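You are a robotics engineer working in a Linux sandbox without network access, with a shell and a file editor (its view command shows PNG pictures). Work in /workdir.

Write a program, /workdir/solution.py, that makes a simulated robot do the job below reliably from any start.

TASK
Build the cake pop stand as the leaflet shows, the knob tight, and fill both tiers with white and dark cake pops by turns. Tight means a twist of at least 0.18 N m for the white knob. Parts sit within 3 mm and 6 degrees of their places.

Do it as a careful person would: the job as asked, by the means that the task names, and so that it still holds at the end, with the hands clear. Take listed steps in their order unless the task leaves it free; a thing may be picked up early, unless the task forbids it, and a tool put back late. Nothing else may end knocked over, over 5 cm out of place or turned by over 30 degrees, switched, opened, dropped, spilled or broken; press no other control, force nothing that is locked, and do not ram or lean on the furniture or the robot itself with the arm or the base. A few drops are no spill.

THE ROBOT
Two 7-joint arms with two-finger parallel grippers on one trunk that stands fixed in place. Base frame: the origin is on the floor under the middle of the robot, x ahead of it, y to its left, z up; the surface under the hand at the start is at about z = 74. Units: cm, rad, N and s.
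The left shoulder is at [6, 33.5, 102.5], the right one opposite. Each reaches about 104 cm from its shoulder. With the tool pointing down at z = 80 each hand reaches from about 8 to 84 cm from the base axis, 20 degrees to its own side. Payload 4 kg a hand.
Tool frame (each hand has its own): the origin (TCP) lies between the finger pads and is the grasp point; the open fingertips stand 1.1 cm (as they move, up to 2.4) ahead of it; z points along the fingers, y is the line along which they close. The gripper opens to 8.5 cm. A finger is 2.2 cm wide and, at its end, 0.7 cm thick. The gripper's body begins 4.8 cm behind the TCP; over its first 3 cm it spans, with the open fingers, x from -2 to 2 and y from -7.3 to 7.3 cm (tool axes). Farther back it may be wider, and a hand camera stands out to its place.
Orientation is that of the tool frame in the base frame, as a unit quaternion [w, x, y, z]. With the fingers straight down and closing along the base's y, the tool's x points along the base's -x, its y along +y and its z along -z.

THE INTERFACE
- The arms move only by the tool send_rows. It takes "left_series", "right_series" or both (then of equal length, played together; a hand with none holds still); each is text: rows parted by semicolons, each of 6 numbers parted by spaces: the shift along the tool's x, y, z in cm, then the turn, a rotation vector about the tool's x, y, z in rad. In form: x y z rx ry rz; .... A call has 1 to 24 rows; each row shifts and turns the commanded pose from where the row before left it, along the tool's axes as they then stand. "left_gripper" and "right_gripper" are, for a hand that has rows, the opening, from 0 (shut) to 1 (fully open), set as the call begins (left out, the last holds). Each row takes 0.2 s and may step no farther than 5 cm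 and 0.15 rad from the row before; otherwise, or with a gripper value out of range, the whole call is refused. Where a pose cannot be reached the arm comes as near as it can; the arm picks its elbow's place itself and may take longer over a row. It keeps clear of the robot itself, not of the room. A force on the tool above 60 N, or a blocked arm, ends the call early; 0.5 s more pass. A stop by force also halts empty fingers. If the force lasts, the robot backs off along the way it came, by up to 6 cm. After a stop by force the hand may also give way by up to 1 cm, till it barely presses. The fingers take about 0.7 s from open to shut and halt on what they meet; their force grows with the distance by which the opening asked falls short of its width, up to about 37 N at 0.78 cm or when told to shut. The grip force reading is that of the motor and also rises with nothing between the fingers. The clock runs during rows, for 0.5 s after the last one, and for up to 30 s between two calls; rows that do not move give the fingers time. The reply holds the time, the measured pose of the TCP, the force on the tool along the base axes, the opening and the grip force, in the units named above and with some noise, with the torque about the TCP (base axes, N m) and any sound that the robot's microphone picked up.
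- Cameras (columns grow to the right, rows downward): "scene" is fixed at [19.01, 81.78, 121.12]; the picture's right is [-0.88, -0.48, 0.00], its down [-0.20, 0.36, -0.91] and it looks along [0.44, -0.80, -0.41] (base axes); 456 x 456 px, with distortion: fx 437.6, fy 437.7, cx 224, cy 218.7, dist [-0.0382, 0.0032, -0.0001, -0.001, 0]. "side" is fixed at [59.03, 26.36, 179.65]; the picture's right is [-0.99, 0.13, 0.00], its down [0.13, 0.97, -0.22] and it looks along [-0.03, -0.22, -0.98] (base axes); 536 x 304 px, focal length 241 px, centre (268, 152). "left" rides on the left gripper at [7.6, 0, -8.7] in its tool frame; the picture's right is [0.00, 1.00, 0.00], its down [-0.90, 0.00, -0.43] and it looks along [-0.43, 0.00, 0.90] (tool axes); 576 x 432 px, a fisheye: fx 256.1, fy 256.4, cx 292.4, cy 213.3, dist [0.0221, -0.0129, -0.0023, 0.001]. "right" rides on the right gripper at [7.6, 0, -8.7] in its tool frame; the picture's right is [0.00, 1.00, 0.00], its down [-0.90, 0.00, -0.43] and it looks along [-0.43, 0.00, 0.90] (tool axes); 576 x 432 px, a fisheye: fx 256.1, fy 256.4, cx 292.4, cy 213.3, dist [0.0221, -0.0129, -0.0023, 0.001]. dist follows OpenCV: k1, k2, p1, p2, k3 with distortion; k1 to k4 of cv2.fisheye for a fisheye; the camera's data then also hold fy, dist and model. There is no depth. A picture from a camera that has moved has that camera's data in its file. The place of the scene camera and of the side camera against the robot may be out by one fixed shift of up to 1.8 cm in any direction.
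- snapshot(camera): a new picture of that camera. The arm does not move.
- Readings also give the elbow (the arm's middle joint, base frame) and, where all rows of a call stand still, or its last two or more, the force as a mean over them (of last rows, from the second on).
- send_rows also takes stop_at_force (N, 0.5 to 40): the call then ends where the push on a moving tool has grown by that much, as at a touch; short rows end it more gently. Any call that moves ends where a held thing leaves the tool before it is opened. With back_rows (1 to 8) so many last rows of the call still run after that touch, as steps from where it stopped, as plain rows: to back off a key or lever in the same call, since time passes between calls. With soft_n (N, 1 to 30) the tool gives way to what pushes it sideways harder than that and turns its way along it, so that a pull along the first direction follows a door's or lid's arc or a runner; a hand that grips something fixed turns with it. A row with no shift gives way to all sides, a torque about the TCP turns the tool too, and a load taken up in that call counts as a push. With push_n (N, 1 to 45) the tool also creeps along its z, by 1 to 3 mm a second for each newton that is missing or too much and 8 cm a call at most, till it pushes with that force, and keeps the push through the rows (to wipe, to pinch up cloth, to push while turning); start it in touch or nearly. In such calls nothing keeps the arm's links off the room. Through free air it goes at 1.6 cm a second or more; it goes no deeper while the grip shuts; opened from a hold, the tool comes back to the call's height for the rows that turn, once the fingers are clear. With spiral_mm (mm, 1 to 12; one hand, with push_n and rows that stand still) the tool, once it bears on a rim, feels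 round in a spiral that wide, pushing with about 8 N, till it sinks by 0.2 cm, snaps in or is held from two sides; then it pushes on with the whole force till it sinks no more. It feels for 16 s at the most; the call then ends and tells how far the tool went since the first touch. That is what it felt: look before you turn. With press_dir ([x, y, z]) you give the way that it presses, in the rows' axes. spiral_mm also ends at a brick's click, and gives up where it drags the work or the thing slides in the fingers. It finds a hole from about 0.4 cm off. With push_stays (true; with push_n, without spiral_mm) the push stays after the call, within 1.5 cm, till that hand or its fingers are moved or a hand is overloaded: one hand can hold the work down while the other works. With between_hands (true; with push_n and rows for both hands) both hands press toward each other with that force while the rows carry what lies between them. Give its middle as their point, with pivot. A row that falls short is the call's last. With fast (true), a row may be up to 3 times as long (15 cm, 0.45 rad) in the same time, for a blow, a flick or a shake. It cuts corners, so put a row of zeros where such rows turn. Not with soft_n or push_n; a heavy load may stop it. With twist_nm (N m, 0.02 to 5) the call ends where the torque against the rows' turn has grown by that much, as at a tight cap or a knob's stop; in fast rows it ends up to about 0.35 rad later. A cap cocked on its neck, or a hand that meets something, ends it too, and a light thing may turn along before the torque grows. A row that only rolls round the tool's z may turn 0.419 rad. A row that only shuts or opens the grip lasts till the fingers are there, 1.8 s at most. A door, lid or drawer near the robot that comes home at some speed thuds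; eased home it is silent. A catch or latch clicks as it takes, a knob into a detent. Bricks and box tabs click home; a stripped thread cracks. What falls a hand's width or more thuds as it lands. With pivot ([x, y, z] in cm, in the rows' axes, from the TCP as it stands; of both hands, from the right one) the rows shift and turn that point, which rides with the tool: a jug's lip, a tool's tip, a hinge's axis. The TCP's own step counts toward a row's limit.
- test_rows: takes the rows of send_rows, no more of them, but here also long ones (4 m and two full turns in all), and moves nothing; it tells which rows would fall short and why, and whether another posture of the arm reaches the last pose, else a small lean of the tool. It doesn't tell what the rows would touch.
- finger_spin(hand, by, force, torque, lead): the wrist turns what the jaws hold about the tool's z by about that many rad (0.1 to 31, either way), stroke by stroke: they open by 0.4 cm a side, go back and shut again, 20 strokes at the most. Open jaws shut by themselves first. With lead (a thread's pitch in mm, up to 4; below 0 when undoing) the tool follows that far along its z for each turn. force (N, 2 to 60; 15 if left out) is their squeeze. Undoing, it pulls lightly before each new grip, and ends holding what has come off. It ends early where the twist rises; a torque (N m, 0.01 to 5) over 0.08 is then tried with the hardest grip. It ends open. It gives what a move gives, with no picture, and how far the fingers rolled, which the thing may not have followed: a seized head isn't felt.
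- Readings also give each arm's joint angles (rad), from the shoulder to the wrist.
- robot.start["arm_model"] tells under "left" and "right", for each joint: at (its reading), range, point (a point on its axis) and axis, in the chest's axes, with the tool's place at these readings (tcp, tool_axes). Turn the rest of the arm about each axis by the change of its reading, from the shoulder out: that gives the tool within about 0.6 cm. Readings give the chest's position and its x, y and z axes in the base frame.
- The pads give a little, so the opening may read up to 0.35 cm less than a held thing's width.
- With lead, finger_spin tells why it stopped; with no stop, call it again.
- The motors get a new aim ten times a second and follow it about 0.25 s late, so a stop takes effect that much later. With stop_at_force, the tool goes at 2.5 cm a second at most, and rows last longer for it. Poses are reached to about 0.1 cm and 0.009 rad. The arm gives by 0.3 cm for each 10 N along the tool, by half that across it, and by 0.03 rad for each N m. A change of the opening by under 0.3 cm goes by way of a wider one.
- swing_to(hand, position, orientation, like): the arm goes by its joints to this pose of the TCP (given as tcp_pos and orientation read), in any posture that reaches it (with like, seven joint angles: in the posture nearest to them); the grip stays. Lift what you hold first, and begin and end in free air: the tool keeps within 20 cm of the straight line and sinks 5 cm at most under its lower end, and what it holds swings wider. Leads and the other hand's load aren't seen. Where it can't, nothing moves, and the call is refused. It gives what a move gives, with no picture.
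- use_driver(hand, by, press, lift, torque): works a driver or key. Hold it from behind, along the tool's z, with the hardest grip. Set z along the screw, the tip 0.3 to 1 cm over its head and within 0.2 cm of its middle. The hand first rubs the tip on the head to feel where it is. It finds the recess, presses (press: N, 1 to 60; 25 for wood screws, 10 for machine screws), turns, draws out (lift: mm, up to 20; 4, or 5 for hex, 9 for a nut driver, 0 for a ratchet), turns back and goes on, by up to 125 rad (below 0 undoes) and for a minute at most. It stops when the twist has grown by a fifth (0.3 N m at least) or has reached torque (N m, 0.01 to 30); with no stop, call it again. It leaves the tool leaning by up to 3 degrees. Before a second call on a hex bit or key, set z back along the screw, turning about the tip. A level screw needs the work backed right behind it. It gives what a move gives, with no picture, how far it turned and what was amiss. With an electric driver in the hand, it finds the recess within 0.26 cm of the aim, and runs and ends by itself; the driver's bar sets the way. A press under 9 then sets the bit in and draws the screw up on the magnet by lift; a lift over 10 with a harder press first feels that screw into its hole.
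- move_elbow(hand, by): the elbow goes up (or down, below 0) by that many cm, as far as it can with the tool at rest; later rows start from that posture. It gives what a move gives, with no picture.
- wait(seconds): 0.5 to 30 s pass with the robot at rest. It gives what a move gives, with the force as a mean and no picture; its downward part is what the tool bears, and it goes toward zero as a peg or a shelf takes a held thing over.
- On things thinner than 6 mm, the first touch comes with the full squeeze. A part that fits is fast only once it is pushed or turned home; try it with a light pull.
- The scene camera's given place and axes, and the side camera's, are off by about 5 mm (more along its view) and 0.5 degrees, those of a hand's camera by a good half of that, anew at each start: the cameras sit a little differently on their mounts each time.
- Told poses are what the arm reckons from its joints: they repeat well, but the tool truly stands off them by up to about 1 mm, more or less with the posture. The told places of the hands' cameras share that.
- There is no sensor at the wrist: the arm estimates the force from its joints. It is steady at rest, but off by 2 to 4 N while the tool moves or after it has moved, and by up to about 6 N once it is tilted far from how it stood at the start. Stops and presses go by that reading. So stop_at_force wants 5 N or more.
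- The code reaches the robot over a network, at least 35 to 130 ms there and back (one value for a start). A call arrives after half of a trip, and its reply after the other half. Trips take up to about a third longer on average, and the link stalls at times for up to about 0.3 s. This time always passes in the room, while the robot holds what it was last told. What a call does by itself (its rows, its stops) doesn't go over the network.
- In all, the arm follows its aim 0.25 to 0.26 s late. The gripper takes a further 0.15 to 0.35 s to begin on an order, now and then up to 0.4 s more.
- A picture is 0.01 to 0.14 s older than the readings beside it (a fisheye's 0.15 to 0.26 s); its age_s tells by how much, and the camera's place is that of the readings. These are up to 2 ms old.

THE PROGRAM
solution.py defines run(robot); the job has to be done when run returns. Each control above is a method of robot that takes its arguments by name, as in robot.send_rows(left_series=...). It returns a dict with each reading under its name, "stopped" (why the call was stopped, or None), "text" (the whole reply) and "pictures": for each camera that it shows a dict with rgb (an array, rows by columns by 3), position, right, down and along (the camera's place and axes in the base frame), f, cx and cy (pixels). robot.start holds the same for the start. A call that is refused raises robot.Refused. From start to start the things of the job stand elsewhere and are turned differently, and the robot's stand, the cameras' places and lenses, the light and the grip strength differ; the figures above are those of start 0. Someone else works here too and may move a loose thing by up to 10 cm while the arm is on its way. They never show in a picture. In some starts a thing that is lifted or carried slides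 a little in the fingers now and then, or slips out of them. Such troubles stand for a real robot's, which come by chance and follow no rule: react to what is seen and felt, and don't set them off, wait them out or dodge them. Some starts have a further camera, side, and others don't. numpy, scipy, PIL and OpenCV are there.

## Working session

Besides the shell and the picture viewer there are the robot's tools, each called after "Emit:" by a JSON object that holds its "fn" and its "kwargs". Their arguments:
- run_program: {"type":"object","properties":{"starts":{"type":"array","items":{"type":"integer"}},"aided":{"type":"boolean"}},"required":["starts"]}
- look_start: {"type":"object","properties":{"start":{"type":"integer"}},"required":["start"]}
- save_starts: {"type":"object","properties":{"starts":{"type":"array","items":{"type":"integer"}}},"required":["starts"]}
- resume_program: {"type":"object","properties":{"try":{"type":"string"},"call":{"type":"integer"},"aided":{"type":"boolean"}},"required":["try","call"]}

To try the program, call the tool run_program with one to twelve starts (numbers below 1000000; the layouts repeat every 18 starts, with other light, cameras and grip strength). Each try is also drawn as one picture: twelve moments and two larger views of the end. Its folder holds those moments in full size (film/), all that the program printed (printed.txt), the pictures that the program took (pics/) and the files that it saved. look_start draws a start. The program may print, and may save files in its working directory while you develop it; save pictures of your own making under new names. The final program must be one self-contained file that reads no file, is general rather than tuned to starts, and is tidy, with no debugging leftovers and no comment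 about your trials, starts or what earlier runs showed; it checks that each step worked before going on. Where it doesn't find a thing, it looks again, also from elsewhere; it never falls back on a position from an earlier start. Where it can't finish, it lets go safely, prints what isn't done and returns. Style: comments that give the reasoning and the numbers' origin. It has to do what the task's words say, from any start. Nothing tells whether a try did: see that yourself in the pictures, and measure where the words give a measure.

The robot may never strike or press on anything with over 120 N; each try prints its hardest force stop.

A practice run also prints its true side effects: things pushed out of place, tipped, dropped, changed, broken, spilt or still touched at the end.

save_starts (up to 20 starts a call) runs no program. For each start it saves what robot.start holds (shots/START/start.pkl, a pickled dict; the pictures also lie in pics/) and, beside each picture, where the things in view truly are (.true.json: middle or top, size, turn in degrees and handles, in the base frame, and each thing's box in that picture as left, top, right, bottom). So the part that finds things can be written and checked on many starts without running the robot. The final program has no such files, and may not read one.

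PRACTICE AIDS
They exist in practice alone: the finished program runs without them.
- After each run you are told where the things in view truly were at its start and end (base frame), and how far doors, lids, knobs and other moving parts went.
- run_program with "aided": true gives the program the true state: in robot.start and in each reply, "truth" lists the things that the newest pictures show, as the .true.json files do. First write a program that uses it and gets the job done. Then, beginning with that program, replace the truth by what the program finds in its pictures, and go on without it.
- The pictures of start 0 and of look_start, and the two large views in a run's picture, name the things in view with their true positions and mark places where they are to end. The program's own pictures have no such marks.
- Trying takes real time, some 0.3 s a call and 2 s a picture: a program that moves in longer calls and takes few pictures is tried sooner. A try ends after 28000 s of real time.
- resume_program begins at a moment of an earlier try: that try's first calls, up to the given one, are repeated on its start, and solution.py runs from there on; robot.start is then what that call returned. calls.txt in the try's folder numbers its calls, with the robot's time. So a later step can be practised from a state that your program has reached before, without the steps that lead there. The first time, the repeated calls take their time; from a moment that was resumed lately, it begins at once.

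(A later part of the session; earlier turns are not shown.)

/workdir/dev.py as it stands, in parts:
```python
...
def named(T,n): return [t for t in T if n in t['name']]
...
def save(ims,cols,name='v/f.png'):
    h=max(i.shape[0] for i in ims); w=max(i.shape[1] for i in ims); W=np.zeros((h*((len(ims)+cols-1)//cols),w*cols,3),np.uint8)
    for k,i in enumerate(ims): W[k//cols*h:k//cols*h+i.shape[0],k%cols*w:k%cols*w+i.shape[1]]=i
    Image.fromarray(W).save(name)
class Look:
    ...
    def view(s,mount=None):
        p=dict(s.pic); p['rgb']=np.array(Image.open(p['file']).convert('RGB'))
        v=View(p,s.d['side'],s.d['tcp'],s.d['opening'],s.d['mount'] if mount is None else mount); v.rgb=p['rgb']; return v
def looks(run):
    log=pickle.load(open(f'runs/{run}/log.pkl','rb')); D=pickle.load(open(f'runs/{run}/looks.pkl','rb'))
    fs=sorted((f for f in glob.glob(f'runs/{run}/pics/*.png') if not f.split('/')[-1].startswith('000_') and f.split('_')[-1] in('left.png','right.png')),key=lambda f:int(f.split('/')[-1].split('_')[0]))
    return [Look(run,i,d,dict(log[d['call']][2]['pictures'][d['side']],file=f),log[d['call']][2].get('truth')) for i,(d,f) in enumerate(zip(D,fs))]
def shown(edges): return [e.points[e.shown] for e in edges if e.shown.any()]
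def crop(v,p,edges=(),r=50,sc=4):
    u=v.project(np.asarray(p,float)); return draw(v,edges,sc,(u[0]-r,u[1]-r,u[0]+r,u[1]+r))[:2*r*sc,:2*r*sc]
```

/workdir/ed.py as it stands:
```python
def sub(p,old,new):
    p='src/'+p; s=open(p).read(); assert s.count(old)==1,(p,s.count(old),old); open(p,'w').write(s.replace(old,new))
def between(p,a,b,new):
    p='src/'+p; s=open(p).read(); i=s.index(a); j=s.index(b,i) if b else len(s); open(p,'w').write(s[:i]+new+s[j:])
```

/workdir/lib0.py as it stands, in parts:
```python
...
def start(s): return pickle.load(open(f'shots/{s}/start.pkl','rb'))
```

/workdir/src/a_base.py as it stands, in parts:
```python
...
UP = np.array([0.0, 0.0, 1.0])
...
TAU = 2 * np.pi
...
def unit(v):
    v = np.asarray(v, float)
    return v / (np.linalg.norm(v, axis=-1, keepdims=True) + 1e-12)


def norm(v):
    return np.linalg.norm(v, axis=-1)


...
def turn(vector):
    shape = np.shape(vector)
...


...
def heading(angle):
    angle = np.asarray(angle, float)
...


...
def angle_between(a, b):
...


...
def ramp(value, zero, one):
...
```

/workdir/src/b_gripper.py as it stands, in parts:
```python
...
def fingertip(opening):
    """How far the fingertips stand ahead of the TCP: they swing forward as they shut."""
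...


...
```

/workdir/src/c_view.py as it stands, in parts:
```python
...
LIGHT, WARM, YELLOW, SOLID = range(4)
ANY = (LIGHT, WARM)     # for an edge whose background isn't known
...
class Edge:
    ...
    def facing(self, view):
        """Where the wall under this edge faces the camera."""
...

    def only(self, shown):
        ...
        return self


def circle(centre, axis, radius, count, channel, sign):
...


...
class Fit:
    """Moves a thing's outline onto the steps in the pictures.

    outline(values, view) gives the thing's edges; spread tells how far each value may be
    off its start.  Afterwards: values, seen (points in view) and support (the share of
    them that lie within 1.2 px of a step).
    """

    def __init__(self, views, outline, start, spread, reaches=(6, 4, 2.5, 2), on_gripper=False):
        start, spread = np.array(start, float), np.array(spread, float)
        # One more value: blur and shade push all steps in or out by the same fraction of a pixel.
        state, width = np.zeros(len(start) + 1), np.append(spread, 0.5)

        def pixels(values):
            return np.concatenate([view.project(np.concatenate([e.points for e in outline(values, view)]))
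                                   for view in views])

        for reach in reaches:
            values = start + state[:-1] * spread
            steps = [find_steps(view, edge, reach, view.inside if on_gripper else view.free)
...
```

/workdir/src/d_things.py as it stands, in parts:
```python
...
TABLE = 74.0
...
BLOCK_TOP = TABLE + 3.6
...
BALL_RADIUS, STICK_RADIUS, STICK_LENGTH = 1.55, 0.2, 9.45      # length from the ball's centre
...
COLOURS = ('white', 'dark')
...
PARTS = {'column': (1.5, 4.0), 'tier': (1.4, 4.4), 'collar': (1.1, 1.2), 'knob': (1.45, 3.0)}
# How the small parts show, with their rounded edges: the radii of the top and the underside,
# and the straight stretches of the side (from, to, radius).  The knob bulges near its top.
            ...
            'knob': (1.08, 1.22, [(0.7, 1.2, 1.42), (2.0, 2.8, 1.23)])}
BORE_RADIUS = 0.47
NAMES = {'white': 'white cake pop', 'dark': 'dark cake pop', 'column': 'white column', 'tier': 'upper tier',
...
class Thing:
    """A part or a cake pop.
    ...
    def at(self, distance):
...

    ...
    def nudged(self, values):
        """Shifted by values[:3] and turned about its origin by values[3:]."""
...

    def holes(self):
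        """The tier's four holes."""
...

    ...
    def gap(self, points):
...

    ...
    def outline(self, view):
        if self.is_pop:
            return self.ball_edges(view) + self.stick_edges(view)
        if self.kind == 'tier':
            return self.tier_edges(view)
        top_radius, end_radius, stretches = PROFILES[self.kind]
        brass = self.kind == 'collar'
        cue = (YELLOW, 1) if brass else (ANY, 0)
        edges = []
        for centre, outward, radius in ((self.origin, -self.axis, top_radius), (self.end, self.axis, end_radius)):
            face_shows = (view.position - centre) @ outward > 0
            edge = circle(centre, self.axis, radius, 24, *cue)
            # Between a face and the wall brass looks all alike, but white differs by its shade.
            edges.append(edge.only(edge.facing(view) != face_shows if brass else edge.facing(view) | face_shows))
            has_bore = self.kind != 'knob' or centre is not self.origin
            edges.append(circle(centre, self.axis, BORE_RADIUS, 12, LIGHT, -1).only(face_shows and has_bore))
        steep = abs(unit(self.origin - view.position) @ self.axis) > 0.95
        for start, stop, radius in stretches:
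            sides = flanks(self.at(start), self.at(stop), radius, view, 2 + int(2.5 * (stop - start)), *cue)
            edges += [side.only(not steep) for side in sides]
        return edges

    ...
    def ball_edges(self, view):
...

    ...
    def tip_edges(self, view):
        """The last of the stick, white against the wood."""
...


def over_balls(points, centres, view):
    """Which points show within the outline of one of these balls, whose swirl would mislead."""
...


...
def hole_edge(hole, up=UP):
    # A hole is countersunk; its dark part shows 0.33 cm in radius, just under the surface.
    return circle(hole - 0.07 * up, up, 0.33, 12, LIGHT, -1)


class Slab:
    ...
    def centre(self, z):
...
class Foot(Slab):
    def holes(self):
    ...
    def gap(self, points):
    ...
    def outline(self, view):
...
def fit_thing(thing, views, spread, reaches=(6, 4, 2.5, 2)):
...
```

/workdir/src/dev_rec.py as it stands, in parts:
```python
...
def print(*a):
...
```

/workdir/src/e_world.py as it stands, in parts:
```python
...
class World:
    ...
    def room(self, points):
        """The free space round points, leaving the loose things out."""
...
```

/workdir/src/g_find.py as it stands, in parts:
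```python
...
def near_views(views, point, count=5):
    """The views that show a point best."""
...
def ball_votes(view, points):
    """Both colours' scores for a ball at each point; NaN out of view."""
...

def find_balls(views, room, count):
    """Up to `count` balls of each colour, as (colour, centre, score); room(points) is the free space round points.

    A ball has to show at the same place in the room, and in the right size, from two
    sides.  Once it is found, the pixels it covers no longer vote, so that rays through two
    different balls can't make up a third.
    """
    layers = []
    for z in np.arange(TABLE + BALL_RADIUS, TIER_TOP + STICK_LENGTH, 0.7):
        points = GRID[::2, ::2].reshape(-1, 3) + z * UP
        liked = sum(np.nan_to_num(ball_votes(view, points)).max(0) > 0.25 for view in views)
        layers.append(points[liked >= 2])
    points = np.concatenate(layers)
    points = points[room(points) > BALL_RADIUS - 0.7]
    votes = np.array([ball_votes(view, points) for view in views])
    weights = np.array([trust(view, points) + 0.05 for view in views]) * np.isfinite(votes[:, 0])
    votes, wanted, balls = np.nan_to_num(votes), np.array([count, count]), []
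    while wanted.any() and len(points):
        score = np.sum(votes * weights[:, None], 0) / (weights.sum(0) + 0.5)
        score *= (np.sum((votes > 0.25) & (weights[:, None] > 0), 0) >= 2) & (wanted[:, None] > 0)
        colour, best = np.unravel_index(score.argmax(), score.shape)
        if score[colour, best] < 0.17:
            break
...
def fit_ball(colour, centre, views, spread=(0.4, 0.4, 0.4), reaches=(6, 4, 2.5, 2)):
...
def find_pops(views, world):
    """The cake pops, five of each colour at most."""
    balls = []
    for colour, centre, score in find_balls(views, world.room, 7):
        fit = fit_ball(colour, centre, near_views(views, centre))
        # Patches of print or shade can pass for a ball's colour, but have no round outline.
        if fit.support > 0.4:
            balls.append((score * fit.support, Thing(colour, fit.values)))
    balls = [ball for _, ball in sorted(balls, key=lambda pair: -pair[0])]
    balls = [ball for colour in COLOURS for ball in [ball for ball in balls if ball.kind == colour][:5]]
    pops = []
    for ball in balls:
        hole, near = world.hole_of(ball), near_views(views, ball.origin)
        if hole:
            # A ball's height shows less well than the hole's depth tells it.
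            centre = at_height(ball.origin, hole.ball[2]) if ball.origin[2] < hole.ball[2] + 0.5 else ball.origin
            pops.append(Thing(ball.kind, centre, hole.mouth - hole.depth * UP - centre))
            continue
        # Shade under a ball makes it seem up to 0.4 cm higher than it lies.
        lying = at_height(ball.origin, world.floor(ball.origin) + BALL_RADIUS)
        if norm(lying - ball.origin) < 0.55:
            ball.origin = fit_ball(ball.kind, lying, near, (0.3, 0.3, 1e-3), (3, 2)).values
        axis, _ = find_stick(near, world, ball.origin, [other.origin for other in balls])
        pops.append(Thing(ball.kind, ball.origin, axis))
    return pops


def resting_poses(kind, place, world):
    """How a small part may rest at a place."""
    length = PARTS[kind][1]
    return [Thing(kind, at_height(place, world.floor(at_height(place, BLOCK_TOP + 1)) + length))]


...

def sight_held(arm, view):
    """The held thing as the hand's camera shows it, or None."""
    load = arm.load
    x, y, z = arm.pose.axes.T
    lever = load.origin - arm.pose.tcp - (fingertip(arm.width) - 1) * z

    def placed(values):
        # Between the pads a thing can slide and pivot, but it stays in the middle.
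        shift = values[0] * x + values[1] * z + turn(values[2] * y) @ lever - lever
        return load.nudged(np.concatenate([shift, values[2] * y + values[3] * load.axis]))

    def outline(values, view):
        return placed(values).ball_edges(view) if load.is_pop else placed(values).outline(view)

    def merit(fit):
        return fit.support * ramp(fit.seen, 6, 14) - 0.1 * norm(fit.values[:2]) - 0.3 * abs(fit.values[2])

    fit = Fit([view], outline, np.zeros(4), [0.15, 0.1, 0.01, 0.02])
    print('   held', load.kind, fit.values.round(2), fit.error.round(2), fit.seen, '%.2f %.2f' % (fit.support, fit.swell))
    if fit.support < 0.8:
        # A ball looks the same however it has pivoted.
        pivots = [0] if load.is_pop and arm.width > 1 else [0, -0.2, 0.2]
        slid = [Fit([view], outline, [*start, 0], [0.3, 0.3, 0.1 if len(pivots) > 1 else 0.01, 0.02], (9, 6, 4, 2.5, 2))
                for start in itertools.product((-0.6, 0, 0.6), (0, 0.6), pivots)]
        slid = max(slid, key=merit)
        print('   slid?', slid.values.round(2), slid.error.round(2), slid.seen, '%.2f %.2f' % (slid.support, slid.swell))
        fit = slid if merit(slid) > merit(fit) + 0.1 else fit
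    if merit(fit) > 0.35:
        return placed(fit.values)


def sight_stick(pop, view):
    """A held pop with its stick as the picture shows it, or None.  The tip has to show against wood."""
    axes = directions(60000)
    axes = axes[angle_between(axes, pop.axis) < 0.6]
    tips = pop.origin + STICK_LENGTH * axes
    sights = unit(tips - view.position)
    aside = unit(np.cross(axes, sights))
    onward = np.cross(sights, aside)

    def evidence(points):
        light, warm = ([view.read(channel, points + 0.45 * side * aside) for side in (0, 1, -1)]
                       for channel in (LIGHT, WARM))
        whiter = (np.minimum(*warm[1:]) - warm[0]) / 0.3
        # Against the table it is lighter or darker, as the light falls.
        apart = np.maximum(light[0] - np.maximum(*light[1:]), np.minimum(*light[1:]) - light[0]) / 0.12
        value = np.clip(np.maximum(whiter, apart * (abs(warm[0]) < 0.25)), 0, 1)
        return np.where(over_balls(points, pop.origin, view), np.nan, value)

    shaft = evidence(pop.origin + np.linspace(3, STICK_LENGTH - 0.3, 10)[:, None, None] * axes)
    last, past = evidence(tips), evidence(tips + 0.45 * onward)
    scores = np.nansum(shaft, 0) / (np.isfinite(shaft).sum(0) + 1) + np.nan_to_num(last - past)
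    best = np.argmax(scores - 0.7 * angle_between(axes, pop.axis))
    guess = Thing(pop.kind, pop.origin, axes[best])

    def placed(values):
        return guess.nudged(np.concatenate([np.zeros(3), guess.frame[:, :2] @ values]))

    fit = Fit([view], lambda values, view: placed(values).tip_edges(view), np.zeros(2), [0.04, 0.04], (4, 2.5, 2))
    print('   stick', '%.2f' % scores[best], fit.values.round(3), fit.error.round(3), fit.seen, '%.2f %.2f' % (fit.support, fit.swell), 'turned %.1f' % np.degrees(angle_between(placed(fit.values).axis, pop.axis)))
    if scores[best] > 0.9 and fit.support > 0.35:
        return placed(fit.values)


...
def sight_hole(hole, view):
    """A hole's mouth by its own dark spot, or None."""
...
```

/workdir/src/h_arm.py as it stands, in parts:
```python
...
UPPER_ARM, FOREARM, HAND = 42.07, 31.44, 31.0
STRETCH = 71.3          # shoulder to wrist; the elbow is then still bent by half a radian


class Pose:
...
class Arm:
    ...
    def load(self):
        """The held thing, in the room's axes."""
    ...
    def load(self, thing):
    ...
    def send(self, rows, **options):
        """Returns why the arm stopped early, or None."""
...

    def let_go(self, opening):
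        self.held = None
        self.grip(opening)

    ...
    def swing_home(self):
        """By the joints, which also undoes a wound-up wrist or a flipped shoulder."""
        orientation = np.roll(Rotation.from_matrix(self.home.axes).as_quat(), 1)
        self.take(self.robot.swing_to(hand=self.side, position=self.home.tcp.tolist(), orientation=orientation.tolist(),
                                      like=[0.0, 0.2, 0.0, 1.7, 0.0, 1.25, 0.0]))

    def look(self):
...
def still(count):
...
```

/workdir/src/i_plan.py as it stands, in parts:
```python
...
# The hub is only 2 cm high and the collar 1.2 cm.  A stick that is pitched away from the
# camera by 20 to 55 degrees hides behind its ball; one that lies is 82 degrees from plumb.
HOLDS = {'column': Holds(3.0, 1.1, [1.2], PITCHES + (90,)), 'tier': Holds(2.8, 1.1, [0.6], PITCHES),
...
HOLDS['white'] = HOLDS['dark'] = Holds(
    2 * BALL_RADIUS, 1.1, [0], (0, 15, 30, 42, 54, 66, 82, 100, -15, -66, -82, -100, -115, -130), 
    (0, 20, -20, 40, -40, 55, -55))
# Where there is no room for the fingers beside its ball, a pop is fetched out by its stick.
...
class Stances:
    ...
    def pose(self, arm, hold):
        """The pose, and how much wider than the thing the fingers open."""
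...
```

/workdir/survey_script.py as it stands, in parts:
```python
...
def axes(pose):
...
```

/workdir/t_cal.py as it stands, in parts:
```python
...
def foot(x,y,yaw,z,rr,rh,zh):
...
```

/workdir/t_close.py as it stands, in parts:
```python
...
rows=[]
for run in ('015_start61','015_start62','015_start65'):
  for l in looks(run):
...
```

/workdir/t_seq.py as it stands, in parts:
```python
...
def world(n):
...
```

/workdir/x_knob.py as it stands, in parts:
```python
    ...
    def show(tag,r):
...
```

```bash
cd /workdir; cat > t_close2.py <<'E'
from dev import *
L=looks('015_start61')[96:108]
V=[l.view() for l in L]; w=L[-1].world
T={}
for l in L:
    for t in l.truth or []:
        if 'cake' in t['name']: T[tuple(np.round(t['centre']))]=t
for t in T.values():
    c=np.array(t['centre']); 
    if t['tilt']<20:
        b=c+3.95*UP; k=t['name'][:5].strip(); j=COLOURS.index(k)
        votes=np.array([ball_votes(v,b[None])[j,0] for v in V]); fit=fit_ball(k,b,near_views(V,b))
        print(k,b,votes,'fit',fit.values-b,'%.2f'%fit.support)
print([(c,p,round(float(s),2)) for c,p,s in find_balls(V,w.room,7)])
c=w.foot.centre(86); save([crop(v,c,r=130,sc=1) for v in near_views(V,c,8)],4)
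E
OMP_NUM_THREADS=1 python3 t_close2.py
```

```text
white [65.9  18.   90.65] [ nan 0.14  nan  nan 0.69 0.65  nan  nan  nan  nan  nan  nan] fit [ 0.12 -0.14  0.09] 0.76
dark [64.7  29.   84.25] [ nan  nan  nan  nan 0.73 0.    nan  nan  nan  nan  nan  nan] fit [ 0.06 -0.06  0.15] 0.32
dark [67.   23.6  90.65] [ nan  nan  nan  nan 0.75 0.88  nan  nan  nan  nan  nan  nan] fit [0.15 0.15 0.  ] 0.76
white [61.7  24.5  90.65] [0.1  0.16  nan  nan 0.82 0.66  nan  nan  nan  nan  nan  nan] fit [0.13 0.08 0.18] 0.82
dark [69.9  16.4  84.25] [ nan  nan  nan 0.71 0.64 0.76  nan  nan 0.6   nan  nan 0.95] fit [ 0.26  0.12 -0.04] 0.75
white [70.8  23.9  84.25] [ nan  nan 0.81 0.92 0.48 0.58  nan  nan 0.85  nan  nan  nan] fit [ 0.14 -0.21  0.18] 0.88
white [ 74.4  -11.4   83.95] [ nan  nan 0.79  nan  nan 0.44  nan  nan 0.85 0.66 0.74 0.87] fit [0.07 0.14 0.11] 0.90
dark [60.7  19.2  90.65] [  nan -0.06   nan   nan  0.78  0.72   nan   nan   nan   nan   nan   nan] fit [ 0.29 -0.01 -0.07] 0.70
[('dark', array([83.5 ,  3.  , 75.55]), 0.7), ('white', array([ 74.5 , -11.5 ,  83.95]), 0.64), ('white', array([71.  , 24.  , 84.65]), 0.61), ('dark', array([67.5 , 23.5 , 90.25]), 0.56), ('dark', array([70.  , 16.5 , 84.65]), 0.55), ('white', array([84.  , 27.5 , 92.35]), 0.45), ('white', array([62.  , 24.5 , 90.95]), 0.41), ('dark', array([61.  , 19.  , 90.25]), 0.41), ('white', array([66.  , 17.5 , 90.95]), 0.39), ('white', array([33.5 , 20.  , 88.85]), 0.39), ('white', array([83.5 , 34.5 , 91.65]), 0.38), ('dark', array([ 30.5 , -30.  ,  86.75]), 0.26), ('dark', array([65.  , 29.  , 82.55]), 0.26), ('dark', array([ 55.5 , -52.  ,  86.75]), 0.23)]
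```

View /workdir/v/f.png

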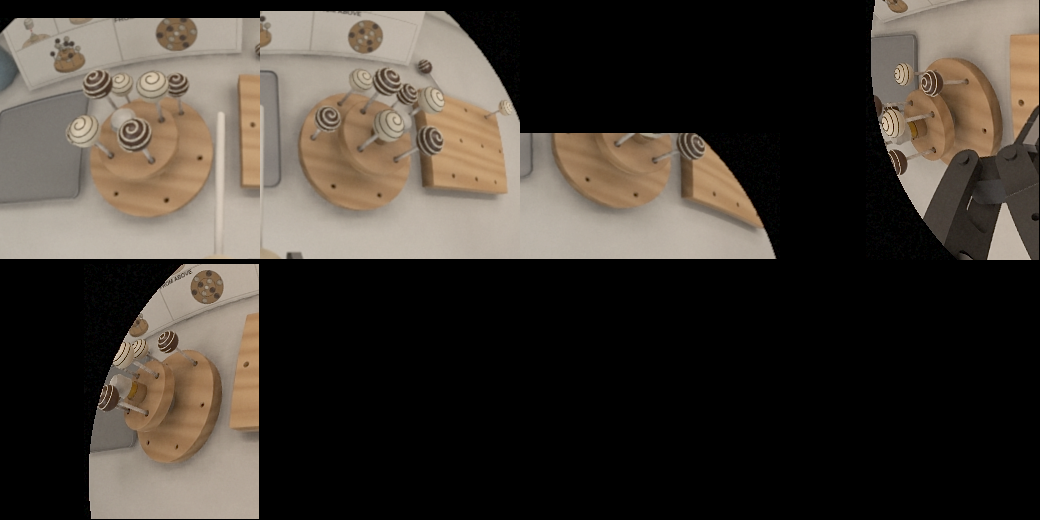

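```bash
cd /workdir; cat > t_close.py <<'E'
from dev import *
import dev
dev.__dict__['print']=lambda *a:0
L=looks('015_start62'); M=looks('015_start61')
ims=[[],[],[]]
for l in (M[91],M[93],M[86],L[104],L[66],L[99]):
    v=l.view(); ld=l.arm.load; h=min(l.world.holes(),key=lambda h:norm(h.mouth-ld.end))
    p=sight_stick(ld,v); m=sight_hole(h,v); m=h.mouth if m is None else m
    c=(m+p.end)/2; E=shown(p.tip_edges(v))+[hole_edge(m)]
    ims[0].append(crop(v,c,E,r=17,sc=6))
    for k,(ch,lo,hi) in enumerate(((WARM,0,.9),(LIGHT,.1,.9))):
        v.rgb=np.dstack([255*ramp(v.channels[ch],lo,hi)**(1/.7)]*3); ims[k+1].append(crop(v,c,E,r=17,sc=6))
save(sum(ims,[]),6)
E
OMP_NUM_THREADS=1 python3 t_close.py
```

```text
(no output)
```

View /workdir/v/f.png

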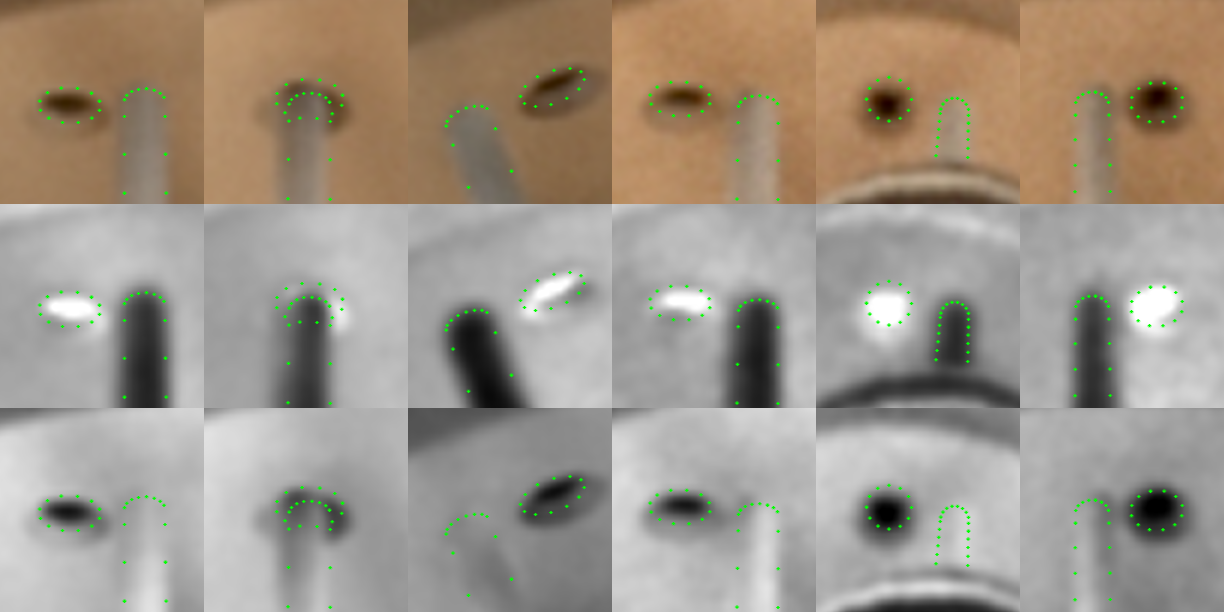

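```bash
cd /workdir; cat > t_close.py <<'E'
from dev import *
import dev,builtins
dev.__dict__['print']=lambda *a:0; P=builtins.print
ims=[[],[]]
for run,idx in (('015_start61',(31,35,49)),('015_start62',(57,59)),('015_start65',(31,))):
  L=looks(run)
  for i in idx:
    l=L[i]; v=l.view(); c=np.array(named(l.truth,'knob')[0]['centre']); k=Thing('knob',c+1.5*UP)
    if l.arm.held: k=Thing('knob',c-1.5*l.arm.load.axis,l.arm.load.axis)
    t,f=fit_thing(k,[v],[.3,.3,1e-3,1e-3,1e-3,1e-3]); P(run,i,l.caller,(t.origin-k.origin)@l.arm.pose.axes,'%.2f %.2f'%(f.support,f.swell))
    ims[0].append(crop(v,k.at(1.5),shown(k.outline(v)),r=50,sc=2)); 
    v.rgb=np.dstack([255*ramp(v.channels[LIGHT],.5,1.35)**(1/.7)]*3); ims[1].append(crop(v,k.at(1.5),[],r=50,sc=2))
save(sum(ims,[]),6)
E
OMP_NUM_THREADS=1 python3 t_close.py
```

```text
015_start61 31 reach<take [ 0.1  -0.09  0.03] 0.78 0.00
015_start61 35 reach<take [ 0.12  0.02 -0.  ] 0.73 -0.05
015_start61 49 look_at_load<onto_rod [ 0.14  0.   -0.  ] 0.89 -0.26
015_start62 57 reach<take [ 0.1  -0.02 -0.  ] 0.72 0.03
015_start62 59 look_at_load<onto_rod [ 0.13  0.04 -0.  ] 0.90 0.03
015_start65 31 reach<take [ 0.21 -0.08 -0.  ] 0.89 -0.18
```

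View /workdir/v/f.png

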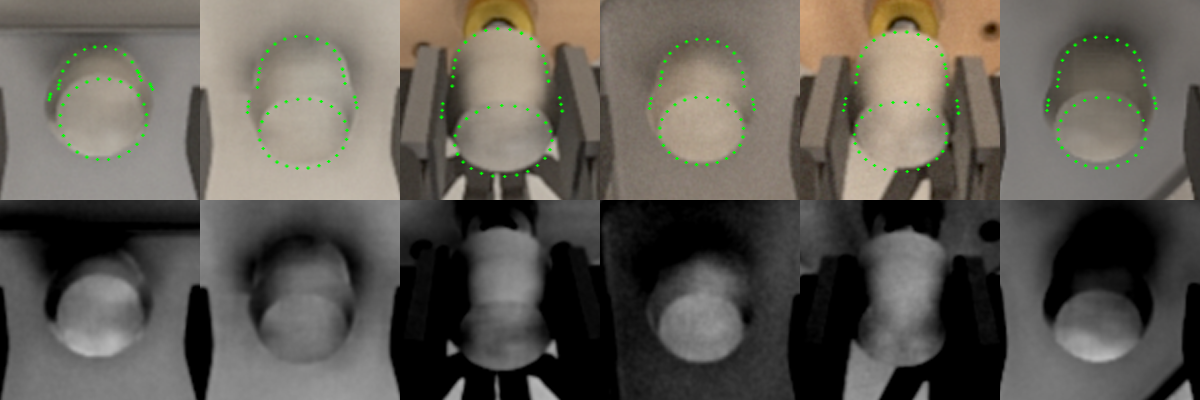

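```bash
cd /workdir; cat > t_yaw.py <<'E'
import pickle,sys
for run in sys.argv[1:]:
    L=pickle.load(open(f'runs/{run}/log.pkl','rb')); last=None; out=[]; cur={}
    for i,l in enumerate(L):
        r=l[2]
        if not isinstance(r,dict): continue
        for t in r.get('truth') or []:
            for k in('upper tier','foot'):
                if k in t['name']: cur[k]=(int(t['yaw']),t['centre'][2] if k!='foot' else '%.1f,%.1f'%tuple(t['centre'][:2]))
        s=(cur.get('foot'),cur.get('upper tier'))
        if s!=last and None not in s: out.append('%d f%d@%s t%d@%.1f'%(i,*s[0],*s[1])); last=s
    print(run,' | '.join(out[:26]))
E
python3 t_yaw.py 015_start65 015_start61 015_start62; grep "tier" runs/015_start65/dev.txt | head; python3 t_log.py 015_start65 92 128 | grep -v snap | cut -c1-150
```

```text
015_start65 0 f-95@62.6,11.2 t78@76.6 | 56 f-95@62.4,11.1 t78@76.6 | 69 f-95@62.4,11.1 t78@79.1 | 70 f-95@62.4,11.1 t167@91.0 | 72 f-95@62.4,11.1 t168@90.6 | 74 f-95@62.4,11.1 t168@90.3 | 75 f-95@62.4,11.1 t167@88.7 | 76 f-95@62.4,11.1 t167@83.0 | 119 f-96@62.4,11.1 t167@83.0 | 121 f-96@62.5,11.1 t167@83.0 | 125 f-98@62.9,11.0 t165@83.0 | 126 f-97@62.9,11.1 t165@83.0 | 140 f-98@62.9,11.1 t165@83.0 | 148 f-98@62.9,11.0 t165@83.0 | 151 f-98@62.9,11.0 t164@83.0 | 154 f-96@62.8,11.4 t167@83.0 | 159 f-95@62.6,11.3 t167@83.0
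015_start61 0 f-98@63.3,21.2 t-90@76.6 | 55 f-98@63.4,21.2 t-90@76.6 | 56 f-98@63.4,21.3 t-90@76.6 | 70 f-98@63.4,21.3 t-90@79.1 | 71 f-98@63.4,21.3 t-97@91.0 | 73 f-98@63.4,21.3 t-97@90.5 | 75 f-98@63.4,21.3 t-98@90.3 | 76 f-98@63.4,21.3 t-98@89.6 | 77 f-98@63.5,21.3 t-100@83.0 | 170 f-99@63.6,21.4 t-101@83.0 | 177 f-99@63.7,21.4 t-101@83.0 | 193 f-99@63.8,21.5 t-101@83.0 | 196 f-99@63.8,21.4 t-101@83.0 | 202 f-99@63.8,21.4 t-102@83.0 | 207 f-98@63.6,21.3 t-101@83.0
015_start62 0 f-92@62.4,21.6 t9@76.6 | 104 f-92@62.4,21.6 t12@76.6 | 105 f-92@62.4,21.6 t12@79.1 | 106 f-92@62.4,21.6 t-126@93.6 | 107 f-92@62.4,21.6 t-179@91.1 | 109 f-92@62.4,21.6 t-180@90.6 | 111 f-92@62.4,21.6 t-180@90.2 | 112 f-92@62.4,21.6 t180@88.7 | 113 f-92@62.4,21.6 t180@88.6 | 114 f-92@62.4,21.6 t180@91.2 | 115 f-92@62.4,21.6 t-73@100.2 | 117 f-92@62.4,21.6 t-73@100.5 | 119 f-92@62.4,21.6 t-74@97.5 | 121 f-92@62.4,21.6 t-74@97.6 | 125 f-92@62.4,21.6 t-74@97.5 | 127 f-92@62.4,21.6 t-73@102.0 | 130 f-92@62.4,21.6 t-72@102.0 | 143 f-92@62.4,21.6 t0@91.2 | 145 f-92@62.4,21.6 t1@90.6 | 147 f-92@62.4,21.6 t1@90.3 | 148 f-92@62.4,21.6 t1@89.7 | 149 f-92@62.1,21.6 t1@83.0 | 190 f-92@62.2,21.7 t1@83.0 | 196 f-92@62.3,21.7 t1@83.0 | 212 f-92@62.4,21.8 t1@83.0 | 218 f-92@62.4,21.7 t1@83.0
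 60/18  tier [66.2 40.1 78.8] -> [62.5 11.2 85.2] left pitch 0 yaw 0 style 1 cost 1.0
 63/19     resight tier [-0.05 -0.11  0.  ] 101 0.80
 66/20     resight tier [-0.01  0.05  0.02] 84 0.73
 72/21     held tier [-0.08  0.07 -0.    0.  ] [0.03 0.06 0.01 0.02] 89 0.39 -0.10
 74/22     held tier [-0.02  0.06 -0.    0.  ] [0.03 0.05 0.01 0.02] 89 0.43 0.09
 80/23     resight tier [ 0.07 -0.02 -0.11] 98 0.51
179/36  Not done: the white knob, a dark cake pop in the tier, a white cake pop in the tier, a dark cake pop in the tier, a white cake pop in the tier, a dark cake pop in the foot, a white cake pop in the foot, a dark cake pop in the foot, a white cake pop in the foot, a dark cake pop in the foot, a white cake pop in the foot.
92 176 send l 20  [62.28 10.7  91.61] F [-1.  -0.2  0.4] M [-0.08 -0.22 -0.15] w2.21  
94 178 send l 4  [62.37 10.49 91.03] F [-0.2 -1.8  0.7] M [ 0.2  -0.07 -0.07] w2.21  
96 179 send l 3  [62.27 10.56 90.61] F [-0.1 -1.6 -0.2] M [ 0.17 -0.19  0.02] w2.21  
97 182 send l 8 stop_a=9.0 [62.33 10.59 89.29] F [-2.6  0.9  4.4] M [ 0.   -0.25 -0.13] w2.21  
98 183 send l 5 stop_a=9.0 [62.36 10.6  87.91] F [-2.5  2.   5.2] M [ 0.04 -0.14 -0.04] w2.16  
99 185 send l 2 left_g=0.38 [62.35 10.59 87.92] F [-1.2 -0.4  0.9] M [-0.02 -0.18 -0.17] w3.20  
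100 187 send l 6  [62.17  9.54 91.51] F [-0.5 -1.7  1.3] M [ 0.3  -0.1  -0.21] w3.20  
102 192 send l 24  [72.68 31.32 94.1 ] F [-0.2 -0.2  0.4] M [ 0.01 -0.05 -0.1 ] w3.20  
103 194 send l 7  [72.71 31.3  83.43] F [0.1 0.  1. ] M [0.04 0.16 0.  ] w3.20  
104 196 send l 2 left_g=0.55 [72.72 31.3  83.45] F [-0.3 -0.3  0.4] M [0.13 0.05 0.04] w4.67  
106 197 send l 4  [72.9  31.36 81.81] F [-0.8 -0.2  1.2] M [ 0.1  -0.11  0.01] w4.67  
107 200 send l 8 stop_a=9.0 [72.77 31.41 78.82] F [-1.7  0.1  0.4] M [ 0.17 -0.16  0.  ] w4.67  
109 201 send l 3  [72.97 31.42 78.92] F [-1.6 -0.3  1.3] M [ 0.05 -0.21  0.03] w4.67  
110 202 send l 4 stop_a=9.0 [72.87 31.38 77.32] F [ 0.5 -0.4  0.5] M [0.04 0.03 0.03] w4.67  
111 204 send l 2 left_g=0.0 [72.88 31.38 77.35] F [ 0.4 -0.1  1.1] M [-0.03  0.03  0.09] w2.88  
112 205 send l 6  [72.85 31.4  79.8 ] F [-0.8 -0.4  1.1] M [ 0.05 -0.04  0.02] w2.88  
113 207 send r 2 right_=0.0 [ 40.02 -51.01 105.09] F [-1.6 -0.2  0.5] M [-0.04 -0.17  0.01] w0.00  
114 212 send r 24  [ 47.25   0.83 105.23] F [-1.  -0.2  0.6] M [ 0.12  0.01 -0.13] w0.00  
115 216 send r 16  [48.92 12.43 83.75] F [-0.1  0.7  1.1] M [-0.04  0.09 -0.23] w0.00  
116 218 send r 8  [53.13 11.95 80.04] F [-2.1  0.9  2.1] M [-0.12  0.15 -0.23] w0.00  
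117 220 send r 8 stop_a=6 [53.12 11.9  79.27] F [-1.8 -0.4  3.1] M [ 0.14  0.13 -0.05] w0.00  stopped in row 8 (right hand): the force on the tool cha
118 222 send r 6 push_n=25 push_s=True [53.15 11.96 79.22] F [-7.8 -6.2 25.8] M [-0.02  0.18 -0.05] w0.00  
119 227 send l 20  [62.32 11.01 91.87] F [-1.  -0.2  1.3] M [ 0.01 -0.1  -0.05] w2.88  
121 228 send l 4  [62.46 11.25 91.35] F [-0.8 -0.2  0.1] M [ 0.01 -0.04  0.03] w2.88  
123 230 send l 3  [62.45 11.15 90.84] F [-1.2  0.   1.8] M [ 0.12 -0.16  0.06] w2.88  
124 231 send l 5 stop_a=9.0 [62.47 11.18 90.28] F [0.9 0.5 4.5] M [-0.11 -0.01 -0.07] w2.88  
125 249 send l 4 push_n=8 spiral=4 [63.16 10.98 89.73] F [ 7.8 -2.4  5. ] M [ 0.09 -0.11 -0.04] w2.85  
126 253 send l 17 push_n=6 [62.57 11.02 89.62] F [-3.3 -1.3  5.3] M [ 0.16 -0.11 -0.04] w2.85  
127 255 send l 5 stop_a=9.0 [62.57 11.03 89.63] F [-0.6 -3.2 -4.9] M [ 0.08 -0.11 -0.06] w2.85  
128 256 send l 1 stop_a=9.0 [62.57 11.02 89.63] F [-0.4 -3.6 -4.9] M [-0.12 -0.15 -0.19] w2.85  
```

```bash
cd /workdir; sed -n '/^ 60\/18  tier/,/^102/p' runs/015_start65/dev.txt | cut -c1-130; cat > t_close.py <<'E'
from dev import *
import dev,builtins
dev.__dict__['print']=lambda *a:0; P=builtins.print
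ims=[]
L=looks('015_start65')
for i in (19,20,21,22,23,26,27,28):
    l=L[i]; v=l.view(); t=l.arm.load if l.arm.held else l.about['thing']
    ims.append(crop(v,t.at(1.5 if i<25 else .6),shown(t.outline(v)),r=150 if i<25 else 50,sc=1 if i<25 else 3))
save(ims,4)
E
OMP_NUM_THREADS=1 python3 t_close.py
```

```text
 60/18  tier [66.2 40.1 78.8] -> [62.5 11.2 85.2] left pitch 0 yaw 0 style 1 cost 1.0
 63/19     resight tier [-0.05 -0.11  0.  ] 101 0.80
 66/20     resight tier [-0.01  0.05  0.02] 84 0.73
 69/20     opening 2.72
 72/21     held tier [-0.08  0.07 -0.    0.  ] [0.03 0.06 0.01 0.02] 89 0.39 -0.10
 72/21     slid? [-0.14  0.22  0.03  0.  ] [0.03 0.05 0.01 0.02] 90 0.50 0.17
 72/21     slab [-0.1   0.03  0.01] 62 0.98
 74/22     held tier [-0.02  0.06 -0.    0.  ] [0.03 0.05 0.01 0.02] 89 0.43 0.09
 74/22     slid? [-0.06  0.14  0.03  0.  ] [0.03 0.05 0.01 0.02] 90 0.51 0.15
 74/22     slab [-0.04 -0.03 -0.  ] 62 1.00
 76/22     entry 1.10 False [-0.7  0.2 -0.6]
 77/22     sink -0.06 False [-0.9 -1.3 -0.8]
 80/23     resight tier [ 0.07 -0.02 -0.11] 98 0.51
 80/23  collar [66.9 30.3 75.6] -> [62.4 11.2 86.4] left pitch 0 yaw 0 style 1 cost 2.6
 83/24     resight collar [-0.02 -0.03  0.  ] 42 0.88
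 86/25     resight collar [-0.05 -0.05 -0.  ] 42 0.90
 89/25     opening 2.21
 92/26     held collar [ 0.06  0.01  0.   -0.  ] [0.06 0.09 0.01 0.02] 28 0.64 0.08
 92/26     slid? [-0.18  0.03  0.24 -0.  ] [0.13 0.18 0.05 0.02] 28 0.89 0.42
 94/27     held collar [ 0.01 -0.01 -0.    0.  ] [0.06 0.09 0.01 0.02] 28 0.86 0.35
 94/27     slab [ 0.01 -0.17 -0.01] 69 0.93
 96/28     held collar [ 0.01 -0.01 -0.    0.  ] [0.06 0.09 0.01 0.02] 28 0.86 0.32
 96/28     slab [-0.01  0.01 -0.  ] 69 0.94
 98/28     entry 0.92 False [-2.6  0.9  4.4]
 99/28     sink 0.01 False [-2.5  2.   5.2]
102/29     resight collar [0.05 0.06 0.  ] 42 0.67
```

View /workdir/v/f.png

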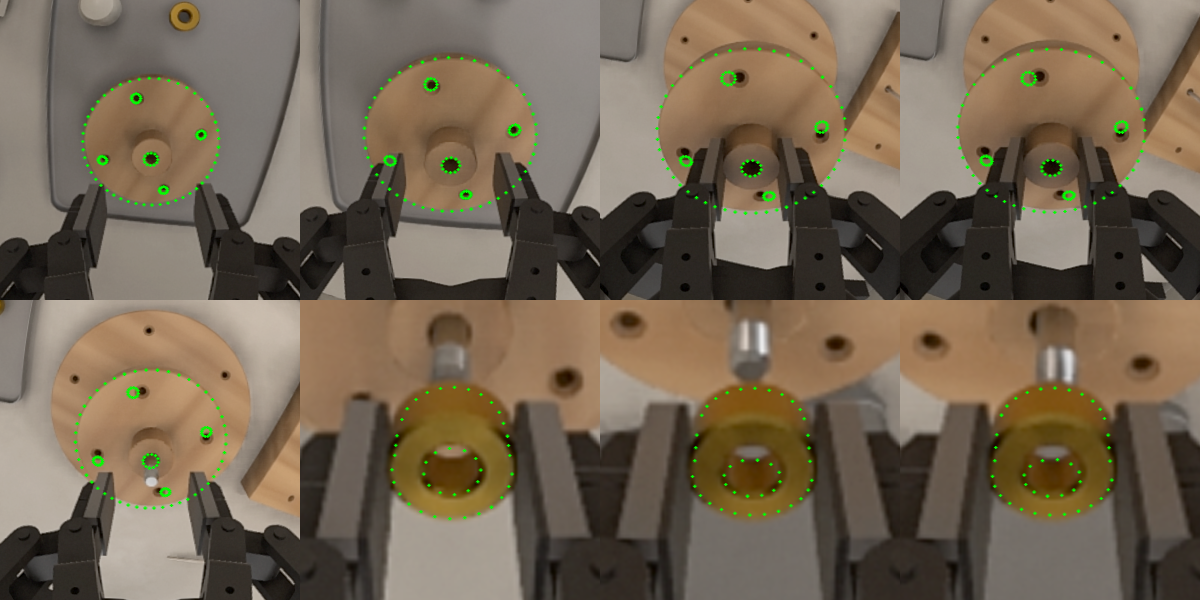

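```bash
cd /workdir; python3 - <<'E'
from ed import *
# ---- view
sub('c_view.py',"""    off its start.  Afterwards: values, seen (points in view) and support (the share of
    them that lie within 1.2 px of a step).
""","""    off its start.  Blur and shade push all steps in or out alike, by about `swell` pixels.
    Afterwards: values, seen (points in view) and support (the share of them that lie
    within 1.2 px of a step).
""")
sub('c_view.py',"reaches=(6, 4, 2.5, 2), on_gripper=False):","reaches=(6, 4, 2.5, 2), on_gripper=False, swell=0.5):")
sub('c_view.py',"""        # One more value: blur and shade push all steps in or out by the same fraction of a pixel.
        state, width = np.zeros(len(start) + 1), np.append(spread, 0.5)""","""        state, width = np.zeros(len(start) + 1), np.append(spread, swell)""")
# ---- things
between('d_things.py',"# How the small parts show","BORE_RADIUS =","""# How the small parts show, with their rounded edges: the edges of the top and the underside
# (distance from the top, radius), and the straight stretches of the side (from, to, radius).
# The knob is domed, and bulges near its top.
PROFILES = {'column': ((0, 1.43), (4.0, 1.45), [(0.3, 3.7, 1.5)]),
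            'collar': ((0, 0.99), (1.2, 0.93), [(0.3, 0.9, 0.97)]),
            'knob': ((0.18, 1.1), (3.0, 1.22), [(0.7, 1.2, 1.42), (2.0, 2.8, 1.23)])}
""")
between('d_things.py',"        top_radius, end_radius, stretches","        steep =","""        top, underside, stretches = PROFILES[self.kind]
        brass = self.kind == 'collar'
        cue = (YELLOW, 1) if brass else (ANY, 0)
        edges = []
        for (distance, radius), outward in ((top, -self.axis), (underside, self.axis)):
            centre = self.at(distance)
            face_shows = (view.position - centre) @ outward > 0
            edge = circle(centre, self.axis, radius, 24, *cue)
            # Between a face and the wall brass looks all alike, but white differs by its shade.
            edges.append(edge.only(edge.facing(view) != face_shows if brass else edge.facing(view) | face_shows))
            # The knob is closed at its top, and light falls through the short collar.
            dark_bore = self.kind == 'column' or self.kind == 'knob' and distance > 1
            edges.append(circle(centre, self.axis, BORE_RADIUS, 12, LIGHT, -1).only(face_shows and dark_bore))
""")
sub('d_things.py',"hole - 0.07 * up","hole - 0.09 * up")
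# ---- find
between('g_find.py',"def sight_held(arm, view):","def sight_stick",'''def sight_held(arm, view):
    """The held thing as the hand's camera shows it, or None.

    Between the pads a thing can slide, pivot and roll, but it stays in the middle.  One
    picture tells depth poorly, so a shift is put down to the thing's weight where it can be.
    """
    load, sideways = arm.load, arm.pose.axes[:, 1]
    down = unit(sideways * sideways[2] - UP)
    lever = load.origin - arm.pose.tcp - (fingertip(arm.width) - 1) * arm.pose.ahead

    def placed(values):
        slide, drift, pivot, roll = values
        shift = slide * down + drift * np.cross(sideways, down) + turn(pivot * sideways) @ lever - lever
        return load.nudged(np.concatenate([shift, pivot * sideways + roll * load.axis]))

    def outline(values, view):
        return placed(values).ball_edges(view) if load.is_pop else placed(values).outline(view)

    def merit(fit):
        return fit.support * ramp(fit.seen, 6, 14) - 0.15 * norm(fit.values[:2]) - 0.5 * abs(fit.values[2])

    def best_fit(drifts, pivots, spread):
        # The tier's hub rolls by up to 10 degrees as the fingers shut.
        starts = itertools.product((0, 0.5, 1.0), drifts, pivots, (0, -0.15, 0.15) if load.kind == 'tier' else (0,))
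        return max((Fit([view], outline, start, spread, swell=1.5 if load.is_pop else 0.5) for start in starts), key=merit)

    fit = best_fit([0], [0], [0.25, 0.08, 0.004, 0.06])
    print('   held', load.kind, fit.values.round(2), fit.error.round(2), fit.seen, '%.2f %.2f' % (fit.support, fit.swell))
    if fit.support < 0.5:
        # A ball looks the same however it has pivoted.
        ball = load.is_pop and arm.width > 1
        loose = best_fit([-0.5, 0, 0.5], [0] if ball else [-0.25, 0, 0.25], [0.25, 0.25, 0.004 if ball else 0.1, 0.06])
        print('   slid?', loose.values.round(2), loose.error.round(2), loose.seen, '%.2f %.2f' % (loose.support, loose.swell))
        fit = loose if merit(loose) > merit(fit) + 0.15 else fit
    if merit(fit) > 0.3:
        return placed(fit.values)


''')
sub('g_find.py',"def sight_stick(pop, view):","def sight_stick(pop, view, world):")
sub('g_find.py',"""    axes = axes[angle_between(axes, pop.axis) < 0.6]
""","""    axes = axes[angle_between(axes, pop.axis) < 0.35]
    balls = [thing.origin for thing in world.things + [pop] if thing.is_pop]
""")
sub('g_find.py',"np.where(over_balls(points, pop.origin, view), np.nan, value)","np.where(over_balls(points, balls, view), np.nan, value)")
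sub('g_find.py',"""    best = np.argmax(scores - 0.7 * angle_between(axes, pop.axis))
""","""    # Other sticks are in view too, so the farther it has turned, the clearer it has to show.
    scores -= 3 * angle_between(axes, pop.axis)
    best = scores.argmax()
""")
sub('g_find.py',"if scores[best] > 0.9 and fit.support > 0.35:","if scores[best] > 0.7 and fit.support > 0.35:")
sub('g_find.py',"def find_balls(views, room, count):","def find_balls(views, world, count):")
sub('g_find.py',"as (colour, centre, score); room(points) is the free space round points.","as (colour, centre, score).")
sub('g_find.py',"""    points = points[room(points) > BALL_RADIUS - 0.7]
""","""    # A ball is clear of the fixtures, and only over the foot and the block can it be high up.
    holders = [slab.gap(points * [1, 1, 0] + TABLE * UP) for slab in (world.foot, world.block) if slab]
    upheld = (points[:, 2] < BLOCK_TOP + 2.5 * BALL_RADIUS) | (np.min(holders, 0) < 1.5)
    points = points[upheld & (world.room(points) > BALL_RADIUS - 0.7)]
""")
sub('g_find.py',"find_balls(views, world.room, 7)","find_balls(views, world, 7)")
sub('g_find.py',"def resting_poses(kind","""def still_stands(pop, views):
    \"\"\"Whether any one near view shows a ball of the pop's colour where it stood.\"\"\"
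    points = pop.origin + np.vstack([np.zeros(3), 0.4 * heading(np.arange(6) * TAU / 6)])
    return any(np.any(ball_votes(view, points)[COLOURS.index(pop.kind)] > 0.55) for view in near_views(views, pop.origin))


def resting_poses(kind""")
# ---- plan
sub('i_plan.py',"82, 100, -15, -66, -82, -100, -115, -130), \n","82, 100, -10, -66, -82, -100, -115, -130),\n")
sub('i_plan.py',"camera by 20 to 55 degrees hides","camera by 15 to 60 degrees hides")
# ---- arm
sub('h_arm.py',"""    def let_go(self, opening):""",'''    def roll(self, angle, **options):
        """About the tool's z, in the longest rows that are allowed for that."""
        count = int(abs(angle) / 0.4) + 1
        return self.send([[0, 0, 0, 0, 0, angle / count]] * count + still(1), **options)

    def let_go(self, opening):''')
sub('h_arm.py',"""                                      like=[0.0, 0.2, 0.0, 1.7, 0.0, 1.25, 0.0]))
""","""                                      like=EASY_JOINTS))
""")
sub('h_arm.py',"""still bent by half a radian
""","""still bent by half a radian
EASY_JOINTS = [0.0, 0.2, 0.0, 1.7, 0.0, 1.25, 0.0]      # elbow up, fingers down, no joint near a limit
""")
E
python3 t_log.py 015_start61 1 2 j; python3 - <<'E'
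import pickle,numpy as np
np.set_printoptions(precision=2,suppress=True)
for n in (61,62):
    L=pickle.load(open(f'/workdir/runs/015_start{n}/log.pkl','rb'))
    for h,s in(('left',1),('right',-1)):
        J=np.array([l[2][h+'_joint angles'] for l in L if isinstance(l[2],dict) and h+'_tcp_pos' in l[2] and np.linalg.norm(np.array(l[2][h+'_tcp_pos'])-[40,51*s,105])<1]); print(h,J.min(0),J.max(0))
        J=np.array([l[2][h+'_joint angles'] for l in L[3:] if isinstance(l[2],dict) and h+'_tcp_pos' in l[2]]); print('   all',J.min(0),J.max(0))
print([j['range'] for j in L[0][2]['arm_model']['left']['joints']] if 'joints' in L[0][2]['arm_model']['left'] else L[0][2]['arm_model']['left'].keys())
E
```

```text
1 7 swin l 1 positi=[ 40.  51. 105.] [ 40.    51.   104.98] F [0.9 1.  0.6] M [-0.36  0.26 -0.15] w8.53 [-0.44  0.19  0.06  1.63 -0.01  1.32  0.5 ] 
2 14 swin r 1 positi=[ 40. -51. 105.] [ 39.95 -51.06 104.98] F [ 1.1  1.2 -0.1] M [-0.18  0.13 -0.1 ] w8.53 [-0.33  0.19  0.21  1.63 -0.04  1.32  0.53] 
left [-0.48  0.18  0.02  1.63 -0.43  1.31  0.5 ] [ 0.5   0.42  1.43  1.67 -0.01  1.43  0.98]
   all [-0.62  0.06 -0.74  0.49 -1.75  0.46 -2.52] [1.61 1.23 1.67 2.14 0.95 1.79 2.83]
right [-0.9   0.19 -0.5   1.61 -0.07  1.31  0.37] [-0.2   0.23  0.36  1.65  0.11  1.33  0.57]
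   all [-0.95  0.14 -0.91  0.64 -0.11  0.47 -1.75] [1.21 1.25 0.36 2.1  0.98 1.33 1.5 ]
left [-0.4   0.19  0.11  1.63 -0.21  1.32  0.52] [ 0.25  0.25  0.95  1.66 -0.02  1.35  0.74]
   all [-0.52  0.07 -0.66  0.46 -0.9   0.36 -2.12] [1.07 1.16 0.99 2.12 1.04 1.74 2.34]
right [-0.33  0.18  0.2   1.63 -0.57  1.32  0.53] [ 0.52  0.57  1.64  1.66 -0.04  1.53  1.15]
   all [-0.43 -0.02 -0.29  0.64 -1.19  0.47 -0.98] [1.9  1.19 2.05 2.1  1.22 1.78 2.96]
dict_keys(['at', 'range', 'point', 'axis', 'slides', 'tcp', 'tool_axes'])
```

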